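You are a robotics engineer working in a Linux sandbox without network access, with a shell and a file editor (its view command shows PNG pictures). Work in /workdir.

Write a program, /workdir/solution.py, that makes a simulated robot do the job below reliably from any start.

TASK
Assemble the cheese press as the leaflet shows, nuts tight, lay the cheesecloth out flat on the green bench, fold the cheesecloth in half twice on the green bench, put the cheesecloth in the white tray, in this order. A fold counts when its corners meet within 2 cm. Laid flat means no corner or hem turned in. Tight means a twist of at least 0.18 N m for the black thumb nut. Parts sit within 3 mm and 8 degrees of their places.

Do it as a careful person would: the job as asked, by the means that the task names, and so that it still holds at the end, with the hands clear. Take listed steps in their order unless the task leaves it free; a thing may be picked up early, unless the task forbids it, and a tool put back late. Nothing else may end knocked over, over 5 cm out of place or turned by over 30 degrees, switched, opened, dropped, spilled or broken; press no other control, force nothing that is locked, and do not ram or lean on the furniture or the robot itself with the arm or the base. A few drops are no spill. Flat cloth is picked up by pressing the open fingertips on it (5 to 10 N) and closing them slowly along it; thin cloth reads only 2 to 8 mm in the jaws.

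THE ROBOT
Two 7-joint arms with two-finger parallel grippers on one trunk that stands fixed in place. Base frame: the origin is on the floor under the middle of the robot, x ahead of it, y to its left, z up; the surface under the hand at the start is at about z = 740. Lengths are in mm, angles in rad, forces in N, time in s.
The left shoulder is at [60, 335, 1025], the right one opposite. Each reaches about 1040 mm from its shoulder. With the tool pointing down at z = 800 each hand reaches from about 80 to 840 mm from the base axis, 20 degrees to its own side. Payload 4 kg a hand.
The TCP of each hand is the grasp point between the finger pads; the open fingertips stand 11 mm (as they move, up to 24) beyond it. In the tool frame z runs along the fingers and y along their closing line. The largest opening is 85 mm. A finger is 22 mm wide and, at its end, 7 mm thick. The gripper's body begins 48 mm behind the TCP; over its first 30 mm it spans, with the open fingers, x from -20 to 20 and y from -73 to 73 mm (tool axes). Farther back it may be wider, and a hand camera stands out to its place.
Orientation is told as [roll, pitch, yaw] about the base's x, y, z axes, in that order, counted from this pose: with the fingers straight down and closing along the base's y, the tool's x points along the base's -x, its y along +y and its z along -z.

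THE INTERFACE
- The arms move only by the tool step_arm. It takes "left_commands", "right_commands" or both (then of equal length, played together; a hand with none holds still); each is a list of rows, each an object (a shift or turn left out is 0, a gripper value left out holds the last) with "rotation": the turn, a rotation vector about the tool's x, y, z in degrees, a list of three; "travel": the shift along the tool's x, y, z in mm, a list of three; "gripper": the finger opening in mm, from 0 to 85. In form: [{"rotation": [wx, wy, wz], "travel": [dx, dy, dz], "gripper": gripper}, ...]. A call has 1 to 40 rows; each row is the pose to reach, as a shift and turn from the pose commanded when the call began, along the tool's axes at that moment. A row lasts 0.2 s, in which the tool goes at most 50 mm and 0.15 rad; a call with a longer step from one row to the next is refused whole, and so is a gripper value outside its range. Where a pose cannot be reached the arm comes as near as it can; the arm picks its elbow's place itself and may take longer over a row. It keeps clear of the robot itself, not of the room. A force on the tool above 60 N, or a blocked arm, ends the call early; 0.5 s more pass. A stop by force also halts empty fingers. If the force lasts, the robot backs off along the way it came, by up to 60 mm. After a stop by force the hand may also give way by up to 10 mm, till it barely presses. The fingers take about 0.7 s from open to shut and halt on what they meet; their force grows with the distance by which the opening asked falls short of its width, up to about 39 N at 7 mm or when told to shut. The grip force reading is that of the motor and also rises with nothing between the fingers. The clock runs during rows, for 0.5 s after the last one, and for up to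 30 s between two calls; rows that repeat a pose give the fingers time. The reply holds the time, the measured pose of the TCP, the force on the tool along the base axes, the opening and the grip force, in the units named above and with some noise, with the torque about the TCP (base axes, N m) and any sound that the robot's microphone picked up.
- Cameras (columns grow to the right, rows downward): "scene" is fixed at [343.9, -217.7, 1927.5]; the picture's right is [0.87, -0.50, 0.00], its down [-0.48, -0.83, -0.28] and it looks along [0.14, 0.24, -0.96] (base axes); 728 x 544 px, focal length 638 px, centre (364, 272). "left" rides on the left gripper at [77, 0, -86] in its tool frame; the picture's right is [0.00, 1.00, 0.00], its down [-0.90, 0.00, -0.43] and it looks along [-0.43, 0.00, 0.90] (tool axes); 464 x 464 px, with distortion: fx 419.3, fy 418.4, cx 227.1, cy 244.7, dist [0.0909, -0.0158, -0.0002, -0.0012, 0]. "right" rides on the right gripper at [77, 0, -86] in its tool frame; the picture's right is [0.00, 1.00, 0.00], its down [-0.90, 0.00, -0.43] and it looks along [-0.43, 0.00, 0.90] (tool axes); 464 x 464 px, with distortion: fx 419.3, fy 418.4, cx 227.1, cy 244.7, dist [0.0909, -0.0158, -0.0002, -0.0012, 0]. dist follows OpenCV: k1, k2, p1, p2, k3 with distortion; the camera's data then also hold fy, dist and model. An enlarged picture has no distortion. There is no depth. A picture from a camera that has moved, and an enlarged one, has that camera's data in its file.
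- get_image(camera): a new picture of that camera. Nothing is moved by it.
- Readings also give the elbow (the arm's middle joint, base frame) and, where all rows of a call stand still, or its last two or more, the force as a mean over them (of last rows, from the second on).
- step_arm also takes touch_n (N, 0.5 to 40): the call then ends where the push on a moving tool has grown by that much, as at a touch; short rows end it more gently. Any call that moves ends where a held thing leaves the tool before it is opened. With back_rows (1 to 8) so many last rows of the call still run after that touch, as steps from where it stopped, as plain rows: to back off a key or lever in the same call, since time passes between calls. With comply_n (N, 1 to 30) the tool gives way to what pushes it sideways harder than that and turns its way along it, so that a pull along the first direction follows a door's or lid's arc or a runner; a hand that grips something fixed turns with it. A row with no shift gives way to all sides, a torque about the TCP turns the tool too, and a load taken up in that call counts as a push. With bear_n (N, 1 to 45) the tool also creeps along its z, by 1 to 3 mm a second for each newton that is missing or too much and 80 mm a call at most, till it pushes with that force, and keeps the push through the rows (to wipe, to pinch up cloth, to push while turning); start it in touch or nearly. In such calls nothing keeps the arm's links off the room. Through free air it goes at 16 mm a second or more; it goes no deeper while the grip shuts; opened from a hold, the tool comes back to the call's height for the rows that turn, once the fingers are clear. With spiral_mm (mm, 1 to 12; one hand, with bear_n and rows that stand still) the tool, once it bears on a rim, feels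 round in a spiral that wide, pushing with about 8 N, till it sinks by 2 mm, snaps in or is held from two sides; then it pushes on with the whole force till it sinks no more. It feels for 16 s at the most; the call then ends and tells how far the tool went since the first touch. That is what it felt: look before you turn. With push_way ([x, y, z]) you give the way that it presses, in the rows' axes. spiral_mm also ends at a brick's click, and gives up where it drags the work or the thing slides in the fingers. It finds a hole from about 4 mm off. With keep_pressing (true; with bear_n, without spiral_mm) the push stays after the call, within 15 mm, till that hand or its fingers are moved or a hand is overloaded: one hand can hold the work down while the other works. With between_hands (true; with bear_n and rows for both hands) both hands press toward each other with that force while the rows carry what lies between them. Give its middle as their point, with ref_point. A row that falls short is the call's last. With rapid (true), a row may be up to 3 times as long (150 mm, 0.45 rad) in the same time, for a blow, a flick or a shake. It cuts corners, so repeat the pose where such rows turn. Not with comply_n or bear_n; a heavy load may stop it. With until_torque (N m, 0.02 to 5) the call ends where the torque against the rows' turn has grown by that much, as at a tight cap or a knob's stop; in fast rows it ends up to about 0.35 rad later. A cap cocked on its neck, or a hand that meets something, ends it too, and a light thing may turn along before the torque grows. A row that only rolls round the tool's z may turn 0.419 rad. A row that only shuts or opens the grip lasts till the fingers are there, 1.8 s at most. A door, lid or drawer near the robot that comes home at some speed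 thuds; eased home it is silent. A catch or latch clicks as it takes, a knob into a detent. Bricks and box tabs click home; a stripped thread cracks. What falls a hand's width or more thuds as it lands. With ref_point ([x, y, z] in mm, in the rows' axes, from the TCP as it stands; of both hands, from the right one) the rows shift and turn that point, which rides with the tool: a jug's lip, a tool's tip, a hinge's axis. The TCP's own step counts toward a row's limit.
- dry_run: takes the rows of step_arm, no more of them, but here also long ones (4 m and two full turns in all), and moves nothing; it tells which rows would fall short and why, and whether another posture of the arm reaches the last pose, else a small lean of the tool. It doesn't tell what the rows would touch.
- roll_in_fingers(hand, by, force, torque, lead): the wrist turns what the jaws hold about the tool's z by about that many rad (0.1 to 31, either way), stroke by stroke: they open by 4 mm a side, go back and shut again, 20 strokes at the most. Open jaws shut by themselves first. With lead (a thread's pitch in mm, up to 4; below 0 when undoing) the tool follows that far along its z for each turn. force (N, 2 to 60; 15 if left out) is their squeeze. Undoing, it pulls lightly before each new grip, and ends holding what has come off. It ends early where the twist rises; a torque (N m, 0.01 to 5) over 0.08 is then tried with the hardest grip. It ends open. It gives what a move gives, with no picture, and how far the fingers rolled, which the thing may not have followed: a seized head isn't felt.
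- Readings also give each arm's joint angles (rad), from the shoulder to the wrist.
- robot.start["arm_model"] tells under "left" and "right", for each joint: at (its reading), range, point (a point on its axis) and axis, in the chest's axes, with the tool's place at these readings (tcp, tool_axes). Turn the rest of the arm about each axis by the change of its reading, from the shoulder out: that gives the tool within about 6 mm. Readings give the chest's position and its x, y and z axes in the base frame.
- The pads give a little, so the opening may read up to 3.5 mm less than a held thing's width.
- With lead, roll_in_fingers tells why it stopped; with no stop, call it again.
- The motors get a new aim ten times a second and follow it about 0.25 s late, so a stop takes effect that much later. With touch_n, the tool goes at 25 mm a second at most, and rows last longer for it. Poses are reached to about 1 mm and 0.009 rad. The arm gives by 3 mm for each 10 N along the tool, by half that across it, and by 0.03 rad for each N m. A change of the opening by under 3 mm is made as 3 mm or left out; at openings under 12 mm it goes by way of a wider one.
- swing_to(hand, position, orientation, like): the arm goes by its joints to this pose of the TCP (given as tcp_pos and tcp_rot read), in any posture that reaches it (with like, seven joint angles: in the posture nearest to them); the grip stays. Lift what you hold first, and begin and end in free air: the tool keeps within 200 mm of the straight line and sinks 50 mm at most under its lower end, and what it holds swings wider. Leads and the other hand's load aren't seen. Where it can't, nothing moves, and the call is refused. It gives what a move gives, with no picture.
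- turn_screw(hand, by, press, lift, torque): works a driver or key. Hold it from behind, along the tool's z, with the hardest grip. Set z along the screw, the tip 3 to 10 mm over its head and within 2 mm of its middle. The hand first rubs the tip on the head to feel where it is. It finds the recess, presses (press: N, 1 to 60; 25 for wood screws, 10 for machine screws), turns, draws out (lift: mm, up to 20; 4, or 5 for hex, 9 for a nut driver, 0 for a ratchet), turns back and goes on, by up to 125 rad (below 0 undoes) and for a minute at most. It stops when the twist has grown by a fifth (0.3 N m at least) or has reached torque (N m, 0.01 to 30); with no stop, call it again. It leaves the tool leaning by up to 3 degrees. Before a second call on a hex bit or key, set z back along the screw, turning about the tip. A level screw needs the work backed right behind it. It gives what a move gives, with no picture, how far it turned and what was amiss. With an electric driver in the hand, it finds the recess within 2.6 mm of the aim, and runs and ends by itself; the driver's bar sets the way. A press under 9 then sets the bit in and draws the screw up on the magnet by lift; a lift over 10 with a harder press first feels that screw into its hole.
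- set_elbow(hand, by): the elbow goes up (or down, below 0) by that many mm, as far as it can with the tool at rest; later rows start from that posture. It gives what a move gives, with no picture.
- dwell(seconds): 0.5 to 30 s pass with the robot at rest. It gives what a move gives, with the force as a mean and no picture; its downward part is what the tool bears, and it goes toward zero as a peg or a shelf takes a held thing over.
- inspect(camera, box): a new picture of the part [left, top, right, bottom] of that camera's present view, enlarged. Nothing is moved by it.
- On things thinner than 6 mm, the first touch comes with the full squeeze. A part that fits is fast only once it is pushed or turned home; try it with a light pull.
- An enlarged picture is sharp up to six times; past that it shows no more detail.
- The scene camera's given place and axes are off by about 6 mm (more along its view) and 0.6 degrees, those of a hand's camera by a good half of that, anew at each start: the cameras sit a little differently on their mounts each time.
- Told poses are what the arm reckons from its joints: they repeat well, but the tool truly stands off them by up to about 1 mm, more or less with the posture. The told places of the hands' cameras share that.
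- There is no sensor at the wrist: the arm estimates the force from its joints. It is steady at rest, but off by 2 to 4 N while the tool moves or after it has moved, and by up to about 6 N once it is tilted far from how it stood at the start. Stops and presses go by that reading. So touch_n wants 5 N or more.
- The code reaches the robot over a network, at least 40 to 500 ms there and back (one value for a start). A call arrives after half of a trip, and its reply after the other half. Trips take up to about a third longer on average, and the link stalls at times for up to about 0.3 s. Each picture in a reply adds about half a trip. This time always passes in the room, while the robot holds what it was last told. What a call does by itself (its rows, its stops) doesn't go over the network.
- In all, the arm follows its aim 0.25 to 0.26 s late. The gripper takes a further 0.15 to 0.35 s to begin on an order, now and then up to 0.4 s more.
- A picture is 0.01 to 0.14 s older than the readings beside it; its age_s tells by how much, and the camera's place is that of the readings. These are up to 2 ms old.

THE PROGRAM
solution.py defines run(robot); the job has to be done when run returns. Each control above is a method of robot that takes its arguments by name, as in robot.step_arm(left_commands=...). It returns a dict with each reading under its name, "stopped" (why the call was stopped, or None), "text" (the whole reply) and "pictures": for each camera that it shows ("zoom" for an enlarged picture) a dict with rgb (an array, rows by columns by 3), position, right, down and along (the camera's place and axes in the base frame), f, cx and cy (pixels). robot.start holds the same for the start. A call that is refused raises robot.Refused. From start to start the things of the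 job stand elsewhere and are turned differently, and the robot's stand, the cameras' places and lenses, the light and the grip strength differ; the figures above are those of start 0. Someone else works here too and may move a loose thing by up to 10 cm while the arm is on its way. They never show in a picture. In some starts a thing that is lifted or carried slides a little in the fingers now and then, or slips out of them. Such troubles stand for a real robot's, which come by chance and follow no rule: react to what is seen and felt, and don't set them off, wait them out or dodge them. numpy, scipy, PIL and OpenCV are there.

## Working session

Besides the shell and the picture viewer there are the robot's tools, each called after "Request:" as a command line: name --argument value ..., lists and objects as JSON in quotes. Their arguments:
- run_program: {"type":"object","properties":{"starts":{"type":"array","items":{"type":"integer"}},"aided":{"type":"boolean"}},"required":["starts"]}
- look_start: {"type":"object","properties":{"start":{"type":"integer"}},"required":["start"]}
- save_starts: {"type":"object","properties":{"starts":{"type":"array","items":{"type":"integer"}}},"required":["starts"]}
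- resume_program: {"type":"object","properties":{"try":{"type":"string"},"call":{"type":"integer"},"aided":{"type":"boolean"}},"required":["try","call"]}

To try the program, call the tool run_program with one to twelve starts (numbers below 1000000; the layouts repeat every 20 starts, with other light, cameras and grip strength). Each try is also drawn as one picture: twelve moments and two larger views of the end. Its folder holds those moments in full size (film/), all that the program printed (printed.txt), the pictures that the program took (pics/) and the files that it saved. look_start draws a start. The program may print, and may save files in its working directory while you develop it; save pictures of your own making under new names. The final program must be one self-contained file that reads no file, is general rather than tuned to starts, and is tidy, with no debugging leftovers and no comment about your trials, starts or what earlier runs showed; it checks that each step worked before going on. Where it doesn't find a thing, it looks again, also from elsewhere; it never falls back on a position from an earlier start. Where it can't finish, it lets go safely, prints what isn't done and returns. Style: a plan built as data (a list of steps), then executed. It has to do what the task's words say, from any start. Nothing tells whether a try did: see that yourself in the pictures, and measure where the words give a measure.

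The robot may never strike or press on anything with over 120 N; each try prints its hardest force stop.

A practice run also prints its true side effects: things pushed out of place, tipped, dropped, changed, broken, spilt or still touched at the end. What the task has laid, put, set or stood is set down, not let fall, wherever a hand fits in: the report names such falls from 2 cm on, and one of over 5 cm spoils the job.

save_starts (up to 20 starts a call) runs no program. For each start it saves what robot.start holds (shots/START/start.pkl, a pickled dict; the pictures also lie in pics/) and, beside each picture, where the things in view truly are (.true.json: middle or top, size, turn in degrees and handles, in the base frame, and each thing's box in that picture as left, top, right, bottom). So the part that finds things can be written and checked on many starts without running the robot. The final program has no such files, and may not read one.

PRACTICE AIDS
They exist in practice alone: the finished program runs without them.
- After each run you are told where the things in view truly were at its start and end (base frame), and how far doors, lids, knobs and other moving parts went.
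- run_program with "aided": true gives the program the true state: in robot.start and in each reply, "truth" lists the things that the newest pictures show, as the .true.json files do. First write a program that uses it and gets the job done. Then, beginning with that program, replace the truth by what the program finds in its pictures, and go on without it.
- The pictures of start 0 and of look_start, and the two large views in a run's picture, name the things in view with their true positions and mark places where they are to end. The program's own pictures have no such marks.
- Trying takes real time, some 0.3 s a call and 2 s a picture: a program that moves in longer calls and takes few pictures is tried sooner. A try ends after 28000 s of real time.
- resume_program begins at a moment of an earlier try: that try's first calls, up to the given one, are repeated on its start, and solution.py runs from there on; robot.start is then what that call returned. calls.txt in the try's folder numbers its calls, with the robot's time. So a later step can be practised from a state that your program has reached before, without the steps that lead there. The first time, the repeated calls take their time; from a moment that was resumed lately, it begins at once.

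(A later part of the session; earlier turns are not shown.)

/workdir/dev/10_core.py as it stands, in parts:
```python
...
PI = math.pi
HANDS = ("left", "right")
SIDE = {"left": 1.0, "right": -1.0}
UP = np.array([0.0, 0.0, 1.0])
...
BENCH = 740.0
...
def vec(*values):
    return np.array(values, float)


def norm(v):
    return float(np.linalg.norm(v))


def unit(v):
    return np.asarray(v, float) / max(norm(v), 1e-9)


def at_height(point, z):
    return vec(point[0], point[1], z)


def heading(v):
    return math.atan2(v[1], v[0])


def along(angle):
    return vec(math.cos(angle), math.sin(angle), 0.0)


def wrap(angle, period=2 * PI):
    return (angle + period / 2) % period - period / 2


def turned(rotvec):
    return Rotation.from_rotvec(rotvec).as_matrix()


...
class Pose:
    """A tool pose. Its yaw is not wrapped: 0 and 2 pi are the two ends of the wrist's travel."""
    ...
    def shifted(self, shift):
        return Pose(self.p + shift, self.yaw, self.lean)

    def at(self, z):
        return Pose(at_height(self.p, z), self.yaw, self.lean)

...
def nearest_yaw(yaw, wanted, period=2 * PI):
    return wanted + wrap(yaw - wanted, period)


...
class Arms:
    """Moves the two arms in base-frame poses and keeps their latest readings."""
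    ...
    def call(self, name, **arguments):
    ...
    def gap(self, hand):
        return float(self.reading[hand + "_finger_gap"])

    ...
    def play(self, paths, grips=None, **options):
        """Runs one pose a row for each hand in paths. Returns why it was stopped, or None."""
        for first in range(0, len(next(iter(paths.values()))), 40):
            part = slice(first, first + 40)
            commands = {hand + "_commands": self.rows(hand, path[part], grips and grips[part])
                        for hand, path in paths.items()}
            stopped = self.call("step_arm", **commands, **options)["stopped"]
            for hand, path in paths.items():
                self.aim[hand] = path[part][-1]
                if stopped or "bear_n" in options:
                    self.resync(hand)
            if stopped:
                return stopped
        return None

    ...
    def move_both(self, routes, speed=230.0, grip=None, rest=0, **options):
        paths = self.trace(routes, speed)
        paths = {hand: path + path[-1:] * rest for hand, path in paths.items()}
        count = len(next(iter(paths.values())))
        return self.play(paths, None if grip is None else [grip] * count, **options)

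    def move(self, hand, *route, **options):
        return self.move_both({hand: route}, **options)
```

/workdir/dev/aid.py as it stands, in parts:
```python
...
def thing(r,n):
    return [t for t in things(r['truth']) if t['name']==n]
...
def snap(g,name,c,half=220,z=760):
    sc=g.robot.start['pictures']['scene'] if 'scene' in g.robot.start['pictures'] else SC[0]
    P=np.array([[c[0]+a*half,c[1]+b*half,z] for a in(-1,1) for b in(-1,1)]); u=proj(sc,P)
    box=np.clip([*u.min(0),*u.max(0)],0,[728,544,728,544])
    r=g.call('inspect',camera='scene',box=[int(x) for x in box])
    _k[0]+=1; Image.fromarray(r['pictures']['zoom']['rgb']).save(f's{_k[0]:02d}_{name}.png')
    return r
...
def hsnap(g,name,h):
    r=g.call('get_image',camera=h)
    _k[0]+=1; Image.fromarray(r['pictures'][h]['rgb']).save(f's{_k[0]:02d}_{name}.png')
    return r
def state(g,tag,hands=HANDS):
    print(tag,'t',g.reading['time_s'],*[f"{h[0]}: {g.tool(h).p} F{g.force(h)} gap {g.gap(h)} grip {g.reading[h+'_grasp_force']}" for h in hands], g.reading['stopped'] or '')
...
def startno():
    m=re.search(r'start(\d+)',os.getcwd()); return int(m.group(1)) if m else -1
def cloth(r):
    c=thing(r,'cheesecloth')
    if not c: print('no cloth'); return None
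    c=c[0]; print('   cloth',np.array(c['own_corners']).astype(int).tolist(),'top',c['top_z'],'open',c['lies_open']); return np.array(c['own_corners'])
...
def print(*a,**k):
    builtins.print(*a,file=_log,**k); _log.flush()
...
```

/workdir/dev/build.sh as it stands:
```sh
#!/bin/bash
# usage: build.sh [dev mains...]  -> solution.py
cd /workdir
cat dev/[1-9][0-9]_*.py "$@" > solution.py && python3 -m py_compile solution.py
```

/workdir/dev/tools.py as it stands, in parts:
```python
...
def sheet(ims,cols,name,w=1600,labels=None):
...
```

View /workdir/v/a.png

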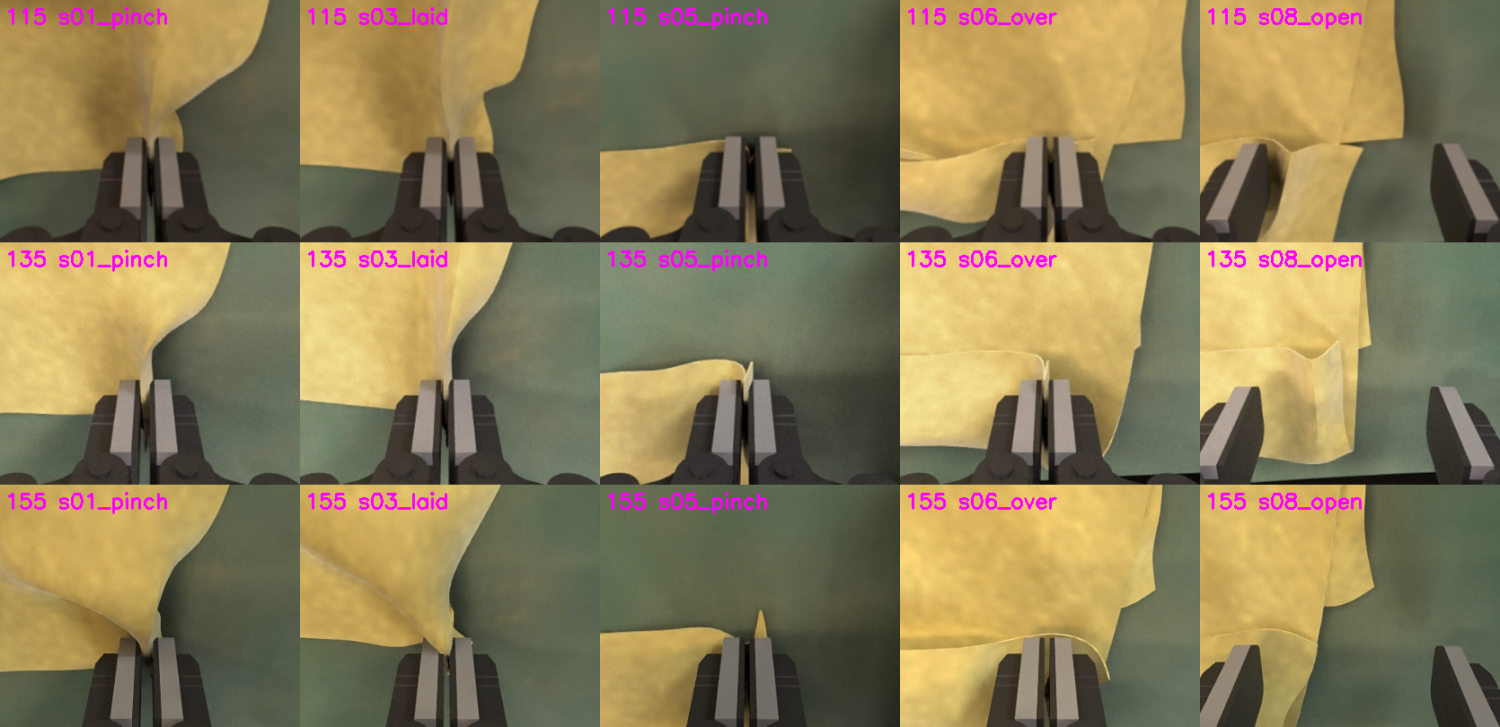

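```bash
cd /workdir; python3 - <<'EOF'
s=open('dev/10_core.py').read()
s=s.replace('''            stopped = self.call("step_arm", **commands, **options)["stopped"]
''','''            reply = self.call("step_arm", **commands, **options)
            stopped = reply["stopped"] or ("out of reach" if "out of reach" in reply["text"] else None)
''')
open('dev/10_core.py','w').write(s)
EOF
cat > dev/main_c4.py <<'EOF'
def tip(gap): return float(np.interp(gap,[0,20,40,60,85],[24.3,23.8,22.2,18.8,11]))
def pinch(g,spots,opening,need=1.2,thick=0,force=7):
  z=BENCH+tip(opening)+thick
  for attempt in range(3):
    g.move_both({h:[p.at(800),p.at(z+8),p.at(z+4),p.at(z+1)] for h,(p,d) in spots.items()},grip=opening)
    g.play({h:[p.at(z+1)]*4 for h,(p,d) in spots.items()},bear_n=force)
    gaps=list(np.linspace(opening,14,5)[1:])+[0,0,0,0]
    g.play({h:[g.aim[h].shifted(d*(opening-w)/2) for w in gaps] for h,(p,d) in spots.items()},gaps,bear_n=force); state(g,'shut',list(spots))
    spots={h:(p.shifted(d*5),d) for h,(p,d) in spots.items() if g.gap(h)<need}
    if not spots: return
    for h in spots: hsnap(g,'missed',h); g.move(h,g.aim[h].at(790),grip=opening); hsnap(g,'missed2',h)
def park(g,hands=HANDS):
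    g.move_both({h:[g.aim[h].at(880),Pose(vec(330,450*SIDE[h],1000),g.aim[h].yaw)] for h in hands})
def arc(A,b,height,rel,n=12):
    out=[]; a=A.p
    for s in np.linspace(0,1,n+1)[1:]:
        t=(1-math.cos(s*PI))/2; P=a+(b-a)*t; P[2]=BENCH+24+height*math.sin(s*PI)+rel*t
        out.append(Pose(P,A.yaw))
    return out
def letgo(g,D,wide=55,**k):
    gaps=list(np.linspace(14,wide,5))+[wide]
    g.play({h:[g.aim[h].shifted(d*w/2) for w in gaps] for h,d in D.items()},gaps,**k)
def run(robot):
    g=Arms(robot); n=startno(); v=(n//20-1)%7
    opening,out,hem=38,[-2,-2,-4,-4,0,0,-2][v],4
    op2,hem2,rel2,rev,carry=[(38,4,15,0,'mid'),(38,4,25,0,'corner'),(30,4,15,0,'mid'),(46,4,20,0,'corner'),(38,4,4,1,'mid'),(38,9,20,0,'corner'),(38,0,20,0,'mid')][v]
    print('variant',out,op2,hem2,rel2,rev,carry)
    K=cloth(robot.start); mid=vec(440,35,760); tray=thing(robot.start,'white tray')[0]
    def spot(h,corner,d,s,want=PI):
        yaw=nearest_yaw(heading(d),want,PI); return Pose(corner+d*hem+s*(out+opening/2),yaw),s
    nl,nr=K[2],K[3]
    e=unit(at_height(nl-nr,0)); f=vec(e[1],-e[0],0)
    S={'left':spot('left',nl,turned(UP*.2)@f,turned(UP*.2)@-e),'right':spot('right',nr,f,e)}
    g.move_both({h:[S[h][0].at(1000)] for h in HANDS})
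    pinch(g,S,opening)
    W=310-2*(out+opening)
    def line(x,z,w=W,lean=0): return {h:Pose(vec(x,35+SIDE[h]*w/2,z),PI,vec(0,-lean,0)) for h in HANDS}
    def route(*L): return {h:[l[h] for l in L] for h in HANDS}
    g.move_both({h:[g.aim[h].at(800)] for h in HANDS},speed=100)
    g.move_both(route(line(330,900,W-10),line(480,1085),line(640,1085,W,.2)),speed=200,rest=1)
    g.move_both(route(line(640,1060,W,.2),line(380,810),line(330,777),line(280,775)),speed=150,rest=1); state(g,'laid')
    letgo(g,{h:vec(0,SIDE[h],0) for h in HANDS})
    park(g); K=cloth(snap(g,'flat',mid,220))
    fr,fl,nl,nr=K
    e=unit(at_height(fl-fr,0)); d=vec(e[1],-e[0],0)
    S={'left':spot('left',nl,d,-e),'right':spot('right',nr,d,e)}
    g.move_both({h:[S[h][0].at(900)] for h in HANDS})
    pinch(g,S,opening)
    goal={'left':fl,'right':fr}
    g.move_both({h:arc(g.aim[h],goal[h]-e*SIDE[h]*(out+opening)+d*0,110,15) for h in HANDS},speed=130,rest=1); state(g,'over')
    letgo(g,{h:e*SIDE[h] for h in HANDS})
    park(g); K=cloth(snap(g,'fold1',mid,220)); print('miss',(K[3]-K[0])[:2],(K[2]-K[1])[:2])
    L=(K[1]+K[2])/2-d*77; Rr=(K[0]+K[3])/2-d*77
    P=Pose(L-e*hem2,nearest_yaw(heading(e),PI/2,PI))
    g.move('left',P.at(900)); pinch(g,{'left':(P,d*0)},op2,need=1.2,thick=2); hsnap(g,'p2','left')
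    g.move('left',*arc(g.aim['left'],Rr+e*(hem2-4),110,rel2+4),speed=130,rest=1); state(g,'over2',['left']); hsnap(g,'o2','left')
    if rev:
        g.play({'left':[g.aim['left']]*4},bear_n=3); letgo(g,{'left':e*0},op2+8,bear_n=3)
    else: letgo(g,{'left':e*0},65)
    park(g,['left']); K=cloth(snap(g,'fold2',mid,220)); print('spread',max(norm((a-b)[:2]) for a in K for b in K))
    C=K.mean(0); T=vec(*tray['centre']); ty=math.radians(tray['yaw'])
    a=along(nearest_yaw(ty,heading(-e),PI/2)); b=np.cross(UP,a)
    yaw=nearest_yaw(heading(e),PI/2,PI); dy=wrap(heading(a)-heading(-e))
    if carry=='mid': P=Pose(C-d*77+e*12,yaw); pin=d*0; G=T+a*66; op=44
    else: P=Pose(C+e*12-d*17,yaw); pin=-d; G=T+a*66+b*36; op=44
    g.move('right',P.at(900)); pinch(g,{'right':(P,pin)},op,thick=5); hsnap(g,'p3','right')
    A=g.aim['right']
    g.move('right',A.shifted(e*30).at(840),A.shifted(e*40).at(990),Pose(at_height(G-a*140,990),yaw+dy),Pose(at_height(G-a*140,915),yaw+dy),Pose(at_height(G-a*25,795),yaw+dy),Pose(at_height(G,780),yaw+dy),speed=130,rest=1)
    state(g,'tray',['right']); letgo(g,{'right':-pin},60)
    park(g,['right']); K=cloth(snap(g,'tray',T,160)); print('spread',max(norm((a-b)[:2]) for a in K for b in K))
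EOF
dev/build.sh dev/aid.py dev/main_c4.py
```

```text
(no output)
```

Request:
run_program --starts '[35,55,75,95,115,135,155]' --aided true

```text
start 35: the program ran to its end; ended at 122 s after 49 calls; force stops 0; side effects: none; picture: runs/009_start35/film.png
truly, at the start (base frame, mm): cheese press base middle [602.0, 333.0, 810.0], turned 13.0 degrees; cheese hoop middle [368.0, 473.0, 775.0], turned 126.0 degrees; wooden follower middle [390.0, 350.0, 784.0], turned -90.0 degrees; press bar middle [280.0, 410.0, 766.0], turned -90.0 degrees; black thumb nut middle [455.0, 239.0, 753.0], turned 79.0 degrees; black thumb nut middle [401.0, 242.0, 757.0], turned 103.0 degrees; cheesecloth middle [404.0, 48.0, 749.0], its own corners [[528.0, -50.0, 741.0], [552.0, 120.0, 741.0], [261.0, 140.0, 741.0], [279.0, -79.0, 741.0]], 58% lying open; green bench top [613.0, -70.0, 740.0], turned -90.0 degrees; cloth tray top [527.0, -281.0, 744.0], turned -94.0 degrees; white tray middle [527.0, -281.0, 755.0], turned -94.0 degrees; press parts board middle [350.0, 375.0, 748.0], turned -90.0 degrees; cheese press leaflet middle [881.0, 36.0, 873.0], turned -95.0 degrees
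truly, at the end (base frame, mm): cheese press base middle [602.0, 333.0, 810.0], turned 13.0 degrees; cheese hoop middle [368.0, 473.0, 775.0], turned 126.0 degrees; wooden follower middle [390.0, 350.0, 784.0], turned -90.0 degrees; press bar middle [280.0, 410.0, 766.0], turned -90.0 degrees; black thumb nut middle [455.0, 239.0, 753.0], turned 79.0 degrees; black thumb nut middle [401.0, 242.0, 757.0], turned 103.0 degrees; cheesecloth middle [509.0, -233.0, 756.0], its own corners [[539.0, -121.0, 741.0], [569.0, -229.0, 765.0], [534.0, -374.0, 778.0], [552.0, -144.0, 741.0]], 34% lying open; green bench top [613.0, -70.0, 740.0], turned -90.0 degrees; cloth tray top [527.0, -281.0, 744.0], turned -94.0 degrees; press parts board middle [350.0, 375.0, 748.0], turned -90.0 degrees; white tray middle [527.0, -281.0, 755.0], turned -94.0 degrees; brown shorts middle [611.0, -532.0, 772.0], its own corners (two of the hem, then the upper outer ends) [[568.0, -493.0, 741.0], [588.0, -600.0, 741.0], [616.0, -611.0, 763.0], [525.0, -500.0, 741.0]], the middle of its top edge [624.0, -612.0, 791.0], 21% lying open

start 55: the program ran to its end; ended at 114 s after 37 calls; force stops 0; side effects: none; picture: runs/009_start55/film.png
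truly, at the start (base frame, mm): cheese press base middle [602.0, 333.0, 810.0], turned 13.0 degrees; cheese hoop middle [368.0, 473.0, 775.0], turned 126.0 degrees; wooden follower middle [390.0, 350.0, 784.0], turned -90.0 degrees; press bar middle [280.0, 410.0, 766.0], turned -90.0 degrees; black thumb nut middle [455.0, 240.0, 753.0], turned 79.0 degrees; black thumb nut middle [401.0, 242.0, 757.0], turned 103.0 degrees; cheesecloth middle [404.0, 48.0, 749.0], its own corners [[528.0, -50.0, 741.0], [552.0, 120.0, 741.0], [261.0, 140.0, 741.0], [279.0, -79.0, 741.0]], 58% lying open; green bench top [613.0, -70.0, 740.0], turned -90.0 degrees; cloth tray top [527.0, -281.0, 744.0], turned -94.0 degrees; white tray middle [527.0, -281.0, 755.0], turned -94.0 degrees; press parts board middle [350.0, 375.0, 748.0], turned -90.0 degrees
truly, at the end (base frame, mm): cheese press base middle [602.0, 333.0, 810.0], turned 13.0 degrees; cheese hoop middle [368.0, 473.0, 775.0], turned 126.0 degrees; wooden follower middle [390.0, 350.0, 784.0], turned -90.0 degrees; press bar middle [280.0, 410.0, 766.0], turned -90.0 degrees; black thumb nut middle [455.0, 240.0, 753.0], turned 79.0 degrees; black thumb nut middle [401.0, 242.0, 757.0], turned 103.0 degrees; cheesecloth middle [534.0, -184.0, 761.0], its own corners [[586.0, -163.0, 741.0], [501.0, -93.0, 784.0], [533.0, -377.0, 745.0], [576.0, -164.0, 742.0]], 34% lying open; green bench top [613.0, -70.0, 740.0], turned -90.0 degrees; cloth tray top [527.0, -281.0, 744.0], turned -94.0 degrees; press parts board middle [350.0, 375.0, 748.0], turned -90.0 degrees; white tray middle [527.0, -281.0, 755.0], turned -94.0 degrees; brown shorts middle [611.0, -532.0, 772.0], its own corners (two of the hem, then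 the upper outer ends) [[568.0, -493.0, 741.0], [588.0, -599.0, 741.0], [616.0, -611.0, 763.0], [525.0, -500.0, 741.0]], the middle of its top edge [625.0, -612.0, 791.0], 21% lying open

start 75: the program ran to its end; ended at 101 s after 43 calls; force stops 0; side effects: none; picture: runs/009_start75/film.png
truly, at the start (base frame, mm): cheese press base middle [602.0, 333.0, 810.0], turned 13.0 degrees; cheese hoop middle [368.0, 473.0, 775.0], turned 126.0 degrees; wooden follower middle [390.0, 350.0, 784.0], turned -90.0 degrees; press bar middle [280.0, 410.0, 766.0], turned -90.0 degrees; black thumb nut middle [455.0, 239.0, 753.0], turned 79.0 degrees; black thumb nut middle [401.0, 242.0, 757.0], turned 103.0 degrees; cheesecloth middle [404.0, 48.0, 749.0], its own corners [[528.0, -50.0, 741.0], [552.0, 120.0, 741.0], [261.0, 140.0, 741.0], [279.0, -79.0, 741.0]], 58% lying open; green bench top [613.0, -70.0, 740.0], turned -90.0 degrees; cloth tray top [527.0, -281.0, 744.0], turned -94.0 degrees; press parts board middle [350.0, 375.0, 748.0], turned -90.0 degrees; white tray middle [527.0, -281.0, 755.0], turned -94.0 degrees
truly, at the end (base frame, mm): cheese press base middle [602.0, 333.0, 810.0], turned 13.0 degrees; cheese hoop middle [368.0, 473.0, 775.0], turned 126.0 degrees; wooden follower middle [390.0, 350.0, 784.0], turned -90.0 degrees; press bar middle [280.0, 410.0, 766.0], turned -90.0 degrees; black thumb nut middle [455.0, 239.0, 753.0], turned 79.0 degrees; black thumb nut middle [401.0, 242.0, 757.0], turned 103.0 degrees; cheesecloth middle [525.0, -220.0, 758.0], its own corners [[534.0, -144.0, 741.0], [516.0, -324.0, 756.0], [565.0, -240.0, 772.0], [535.0, -162.0, 745.0]], 30% lying open; green bench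 top [613.0, -70.0, 740.0], turned -90.0 degrees; cloth tray top [527.0, -283.0, 744.0], turned -94.0 degrees; press parts board middle [350.0, 375.0, 748.0], turned -90.0 degrees; white tray middle [527.0, -283.0, 755.0], turned -94.0 degrees; brown shorts middle [611.0, -532.0, 772.0], its own corners (two of the hem, then the upper outer ends) [[568.0, -493.0, 741.0], [588.0, -600.0, 741.0], [616.0, -611.0, 763.0], [525.0, -500.0, 741.0]], the middle of its top edge [624.0, -612.0, 791.0], 21% lying open

start 95: the program ran to its end; ended at 106 s after 37 calls; force stops 0; side effects: none; picture: runs/009_start95/film.png
truly, at the start (base frame, mm): cheese press base middle [602.0, 333.0, 810.0], turned 13.0 degrees; cheese hoop middle [368.0, 473.0, 775.0], turned 126.0 degrees; wooden follower middle [390.0, 350.0, 784.0], turned -90.0 degrees; press bar middle [280.0, 410.0, 766.0], turned -90.0 degrees; black thumb nut middle [455.0, 240.0, 753.0], turned 79.0 degrees; black thumb nut middle [401.0, 242.0, 757.0], turned 103.0 degrees; cheesecloth middle [404.0, 48.0, 749.0], its own corners [[528.0, -50.0, 741.0], [552.0, 120.0, 741.0], [261.0, 140.0, 741.0], [279.0, -79.0, 741.0]], 58% lying open; green bench top [613.0, -70.0, 740.0], turned -90.0 degrees; cloth tray top [527.0, -281.0, 744.0], turned -94.0 degrees; press parts board middle [350.0, 375.0, 748.0], turned -90.0 degrees; white tray middle [527.0, -281.0, 755.0], turned -94.0 degrees
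truly, at the end (base frame, mm): cheese press base middle [602.0, 333.0, 810.0], turned 13.0 degrees; cheese hoop middle [368.0, 473.0, 775.0], turned 126.0 degrees; wooden follower middle [390.0, 350.0, 784.0], turned -90.0 degrees; press bar middle [280.0, 410.0, 766.0], turned -90.0 degrees; black thumb nut middle [455.0, 240.0, 753.0], turned 79.0 degrees; black thumb nut middle [401.0, 242.0, 757.0], turned 103.0 degrees; cheesecloth middle [589.0, -280.0, 755.0], its own corners [[569.0, -132.0, 763.0], [575.0, -382.0, 750.0], [570.0, -352.0, 746.0], [577.0, -156.0, 755.0]], 32% lying open; green bench top [613.0, -70.0, 740.0], turned -90.0 degrees; cloth tray top [526.0, -286.0, 744.0], turned -94.0 degrees; press parts board middle [350.0, 375.0, 748.0], turned -90.0 degrees; white tray middle [526.0, -286.0, 755.0], turned -94.0 degrees; brown shorts middle [611.0, -532.0, 772.0], its own corners (two of the hem, then the upper outer ends) [[568.0, -493.0, 741.0], [588.0, -599.0, 741.0], [616.0, -611.0, 763.0], [525.0, -500.0, 741.0]], the middle of its top edge [625.0, -612.0, 791.0], 21% lying open

start 115: the program ran to its end; ended at 107 s after 44 calls; force stops 0; side effects: none; picture: runs/009_start115/film.png
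truly, at the start (base frame, mm): cheese press base middle [602.0, 333.0, 810.0], turned 13.0 degrees; cheese hoop middle [368.0, 473.0, 775.0], turned 126.0 degrees; wooden follower middle [390.0, 350.0, 784.0], turned -90.0 degrees; press bar middle [280.0, 410.0, 766.0], turned -90.0 degrees; black thumb nut middle [455.0, 240.0, 753.0], turned 79.0 degrees; black thumb nut middle [401.0, 242.0, 757.0], turned 103.0 degrees; cheesecloth middle [404.0, 48.0, 749.0], its own corners [[528.0, -50.0, 741.0], [552.0, 120.0, 741.0], [261.0, 140.0, 741.0], [279.0, -79.0, 741.0]], 58% lying open; green bench top [613.0, -70.0, 740.0], turned -90.0 degrees; cloth tray top [527.0, -281.0, 744.0], turned -94.0 degrees; press parts board middle [350.0, 375.0, 748.0], turned -90.0 degrees; white tray middle [527.0, -281.0, 755.0], turned -94.0 degrees
truly, at the end (base frame, mm): cheese press base middle [602.0, 333.0, 810.0], turned 13.0 degrees; cheese hoop middle [368.0, 473.0, 775.0], turned 126.0 degrees; wooden follower middle [390.0, 350.0, 784.0], turned -90.0 degrees; press bar middle [280.0, 410.0, 766.0], turned -90.0 degrees; black thumb nut middle [455.0, 240.0, 753.0], turned 79.0 degrees; black thumb nut middle [401.0, 242.0, 757.0], turned 103.0 degrees; cheesecloth middle [570.0, -318.0, 758.0], its own corners [[522.0, -275.0, 757.0], [540.0, -273.0, 796.0], [556.0, -323.0, 746.0], [527.0, -250.0, 745.0]], 18% lying open; green bench top [613.0, -70.0, 740.0], turned -90.0 degrees; cloth tray top [527.0, -283.0, 744.0], turned -94.0 degrees; press parts board middle [350.0, 375.0, 748.0], turned -90.0 degrees; white tray middle [527.0, -283.0, 755.0], turned -94.0 degrees; brown shorts middle [611.0, -532.0, 772.0], its own corners (two of the hem, then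 the upper outer ends) [[568.0, -493.0, 741.0], [588.0, -599.0, 741.0], [616.0, -611.0, 763.0], [525.0, -500.0, 741.0]], the middle of its top edge [625.0, -612.0, 791.0], 21% lying open

start 135: the program ran to its end; ended at 101 s after 37 calls; force stops 0; side effects: none; picture: runs/009_start135/film.png
truly, at the start (base frame, mm): cheese press base middle [602.0, 333.0, 810.0], turned 13.0 degrees; cheese hoop middle [368.0, 473.0, 775.0], turned 126.0 degrees; wooden follower middle [390.0, 350.0, 784.0], turned -90.0 degrees; press bar middle [280.0, 410.0, 766.0], turned -90.0 degrees; black thumb nut middle [455.0, 239.0, 753.0], turned 79.0 degrees; black thumb nut middle [401.0, 242.0, 757.0], turned 103.0 degrees; cheesecloth middle [404.0, 48.0, 749.0], its own corners [[528.0, -50.0, 741.0], [552.0, 120.0, 741.0], [261.0, 140.0, 741.0], [279.0, -79.0, 741.0]], 58% lying open; green bench top [613.0, -70.0, 740.0], turned -90.0 degrees; cloth tray top [527.0, -281.0, 744.0], turned -94.0 degrees; press parts board middle [350.0, 375.0, 748.0], turned -90.0 degrees; white tray middle [527.0, -281.0, 755.0], turned -94.0 degrees
truly, at the end (base frame, mm): cheese press base middle [602.0, 333.0, 810.0], turned 13.0 degrees; cheese hoop middle [368.0, 473.0, 775.0], turned 126.0 degrees; wooden follower middle [390.0, 350.0, 784.0], turned -90.0 degrees; press bar middle [280.0, 410.0, 766.0], turned -90.0 degrees; black thumb nut middle [455.0, 239.0, 753.0], turned 79.0 degrees; black thumb nut middle [401.0, 242.0, 757.0], turned 103.0 degrees; cheesecloth middle [554.0, -241.0, 758.0], its own corners [[587.0, -137.0, 741.0], [517.0, -176.0, 775.0], [580.0, -297.0, 754.0], [588.0, -142.0, 763.0]], 34% lying open; green bench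 top [613.0, -70.0, 740.0], turned -90.0 degrees; cloth tray top [527.0, -281.0, 744.0], turned -94.0 degrees; press parts board middle [350.0, 375.0, 748.0], turned -90.0 degrees; white tray middle [527.0, -281.0, 755.0], turned -94.0 degrees; brown shorts middle [611.0, -532.0, 772.0], its own corners (two of the hem, then the upper outer ends) [[568.0, -493.0, 741.0], [588.0, -600.0, 741.0], [616.0, -611.0, 763.0], [525.0, -500.0, 741.0]], the middle of its top edge [624.0, -612.0, 791.0], 21% lying open

start 155: the program ran to its end; ended at 109 s after 43 calls; force stops 0; side effects: none; picture: runs/009_start155/film.png
truly, at the start (base frame, mm): cheese press base middle [602.0, 333.0, 810.0], turned 13.0 degrees; cheese hoop middle [368.0, 473.0, 775.0], turned 126.0 degrees; wooden follower middle [390.0, 350.0, 784.0], turned -90.0 degrees; press bar middle [280.0, 410.0, 766.0], turned -90.0 degrees; black thumb nut middle [455.0, 239.0, 753.0], turned 79.0 degrees; black thumb nut middle [401.0, 242.0, 757.0], turned 103.0 degrees; cheesecloth middle [404.0, 48.0, 749.0], its own corners [[528.0, -50.0, 741.0], [552.0, 120.0, 741.0], [261.0, 140.0, 741.0], [279.0, -79.0, 741.0]], 58% lying open; green bench top [613.0, -70.0, 740.0], turned -90.0 degrees; cloth tray top [527.0, -281.0, 744.0], turned -94.0 degrees; press parts board middle [350.0, 375.0, 748.0], turned -90.0 degrees; white tray middle [527.0, -281.0, 755.0], turned -94.0 degrees
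truly, at the end (base frame, mm): cheese press base middle [602.0, 333.0, 810.0], turned 13.0 degrees; cheese hoop middle [368.0, 473.0, 775.0], turned 126.0 degrees; wooden follower middle [390.0, 350.0, 784.0], turned -90.0 degrees; press bar middle [280.0, 410.0, 766.0], turned -90.0 degrees; black thumb nut middle [455.0, 239.0, 753.0], turned 79.0 degrees; black thumb nut middle [401.0, 242.0, 757.0], turned 103.0 degrees; cheesecloth middle [571.0, -320.0, 758.0], its own corners [[505.0, -289.0, 747.0], [538.0, -309.0, 780.0], [613.0, -325.0, 746.0], [536.0, -250.0, 745.0]], 20% lying open; green bench top [613.0, -70.0, 740.0], turned -90.0 degrees; cloth tray top [527.0, -281.0, 744.0], turned -94.0 degrees; press parts board middle [350.0, 375.0, 748.0], turned -90.0 degrees; white tray middle [527.0, -281.0, 755.0], turned -94.0 degrees; brown shorts middle [611.0, -532.0, 772.0], its own corners (two of the hem, then the upper outer ends) [[568.0, -493.0, 741.0], [588.0, -600.0, 741.0], [616.0, -611.0, 763.0], [525.0, -500.0, 741.0]], the middle of its top edge [624.0, -612.0, 791.0], 21% lying open
```

```bash
cd /workdir; for n in 35 55 75 95 115 135 155; do grep -h "variant\|miss\|#\|spread" runs/009_start$n/log.txt | cut -c1-200; grep -h ^shut runs/009_start$n/log.txt | grep -o 'gap [0-9.]*' | tr '\n' ' '; grep -ho "open [0-9.]*" runs/009_start$n/log.txt | tr '\n' ' '; echo; done; python3 - <<'EOF'
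import sys; sys.path.insert(0,'dev')
from tools import *
ims=[];lab=[]
for f in ('flat','fold1','fold2','tray'):
  for n in (35,55,75,95,115,135,155):
    a=np.array(Image.open(glob.glob(f'runs/009_start{n}/s*_{f}.png')[0])); ims.append(a[30:514,122:606]); lab.append(f'{n} {f}')
sheet(ims,7,'a',1900,lab)
EOF
```

```text
variant -2 38 4 15 0 mid
miss [-2. 11.] [ -5. -11.]
spread 146.82302271782856
spread 253.04940229133123
gap 3.5 gap 2.9 gap 2.0 gap 2.0 gap 4.1 gap 0.0 gap 0.0 gap 11.6 open 0.58 open 0.96 open 0.46 open 0.19 open 0.34 
variant -2 38 4 25 0 corner
miss [-5. 18.] [  5. -12.]
spread 159.02201105507376
spread 285.79713084634
gap 2.0 gap 3.6 gap 2.0 gap 8.0 gap 5.6 gap 4.8 open 0.58 open 0.96 open 0.47 open 0.2 open 0.34 
variant -4 30 4 15 0 mid
miss [-6. 16.] [-2. -6.]
spread 129.20139318134306
spread 180.89776118017602
gap 2.0 gap 2.0 gap 3.2 gap 2.4 gap 1.6 gap 0.0 gap 2.0 open 0.58 open 0.96 open 0.49 open 0.2 open 0.3 
variant -4 46 4 20 0 corner
miss [-7. 20.] [-2. -8.]
spread 107.91200118615167
spread 250.0719896349849
gap 1.9 gap 1.9 gap 1.9 gap 1.9 gap 1.9 gap 3.2 open 0.58 open 0.97 open 0.44 open 0.18 open 0.32 
variant 0 38 4 4 1 mid
miss [ 3. 18.] [ -8. -11.]
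spread 171.14321488157222
spread 78.54934754662193
gap 3.6 gap 1.9 gap 4.1 gap 8.9 gap 5.5 gap 0.0 gap 3.1 open 0.58 open 0.96 open 0.46 open 0.21 open 0.18 
variant 0 38 9 20 0 corner
miss [ 4. 23.] [  3. -11.]
spread 166.83225107874077
spread 160.15305179733542
gap 2.0 gap 2.7 gap 2.4 gap 7.1 gap 4.1 gap 7.1 open 0.58 open 0.95 open 0.47 open 0.2 open 0.34 
variant -2 38 0 20 0 mid
miss [ 1. 17.] [ 1. -9.]
spread 136.35981812836215
spread 113.84199576606166
gap 2.7 gap 2.3 gap 8.0 gap 2.3 gap 2.1 gap 0.0 gap 6.1 open 0.58 open 0.95 open 0.47 open 0.21 open 0.2 
```

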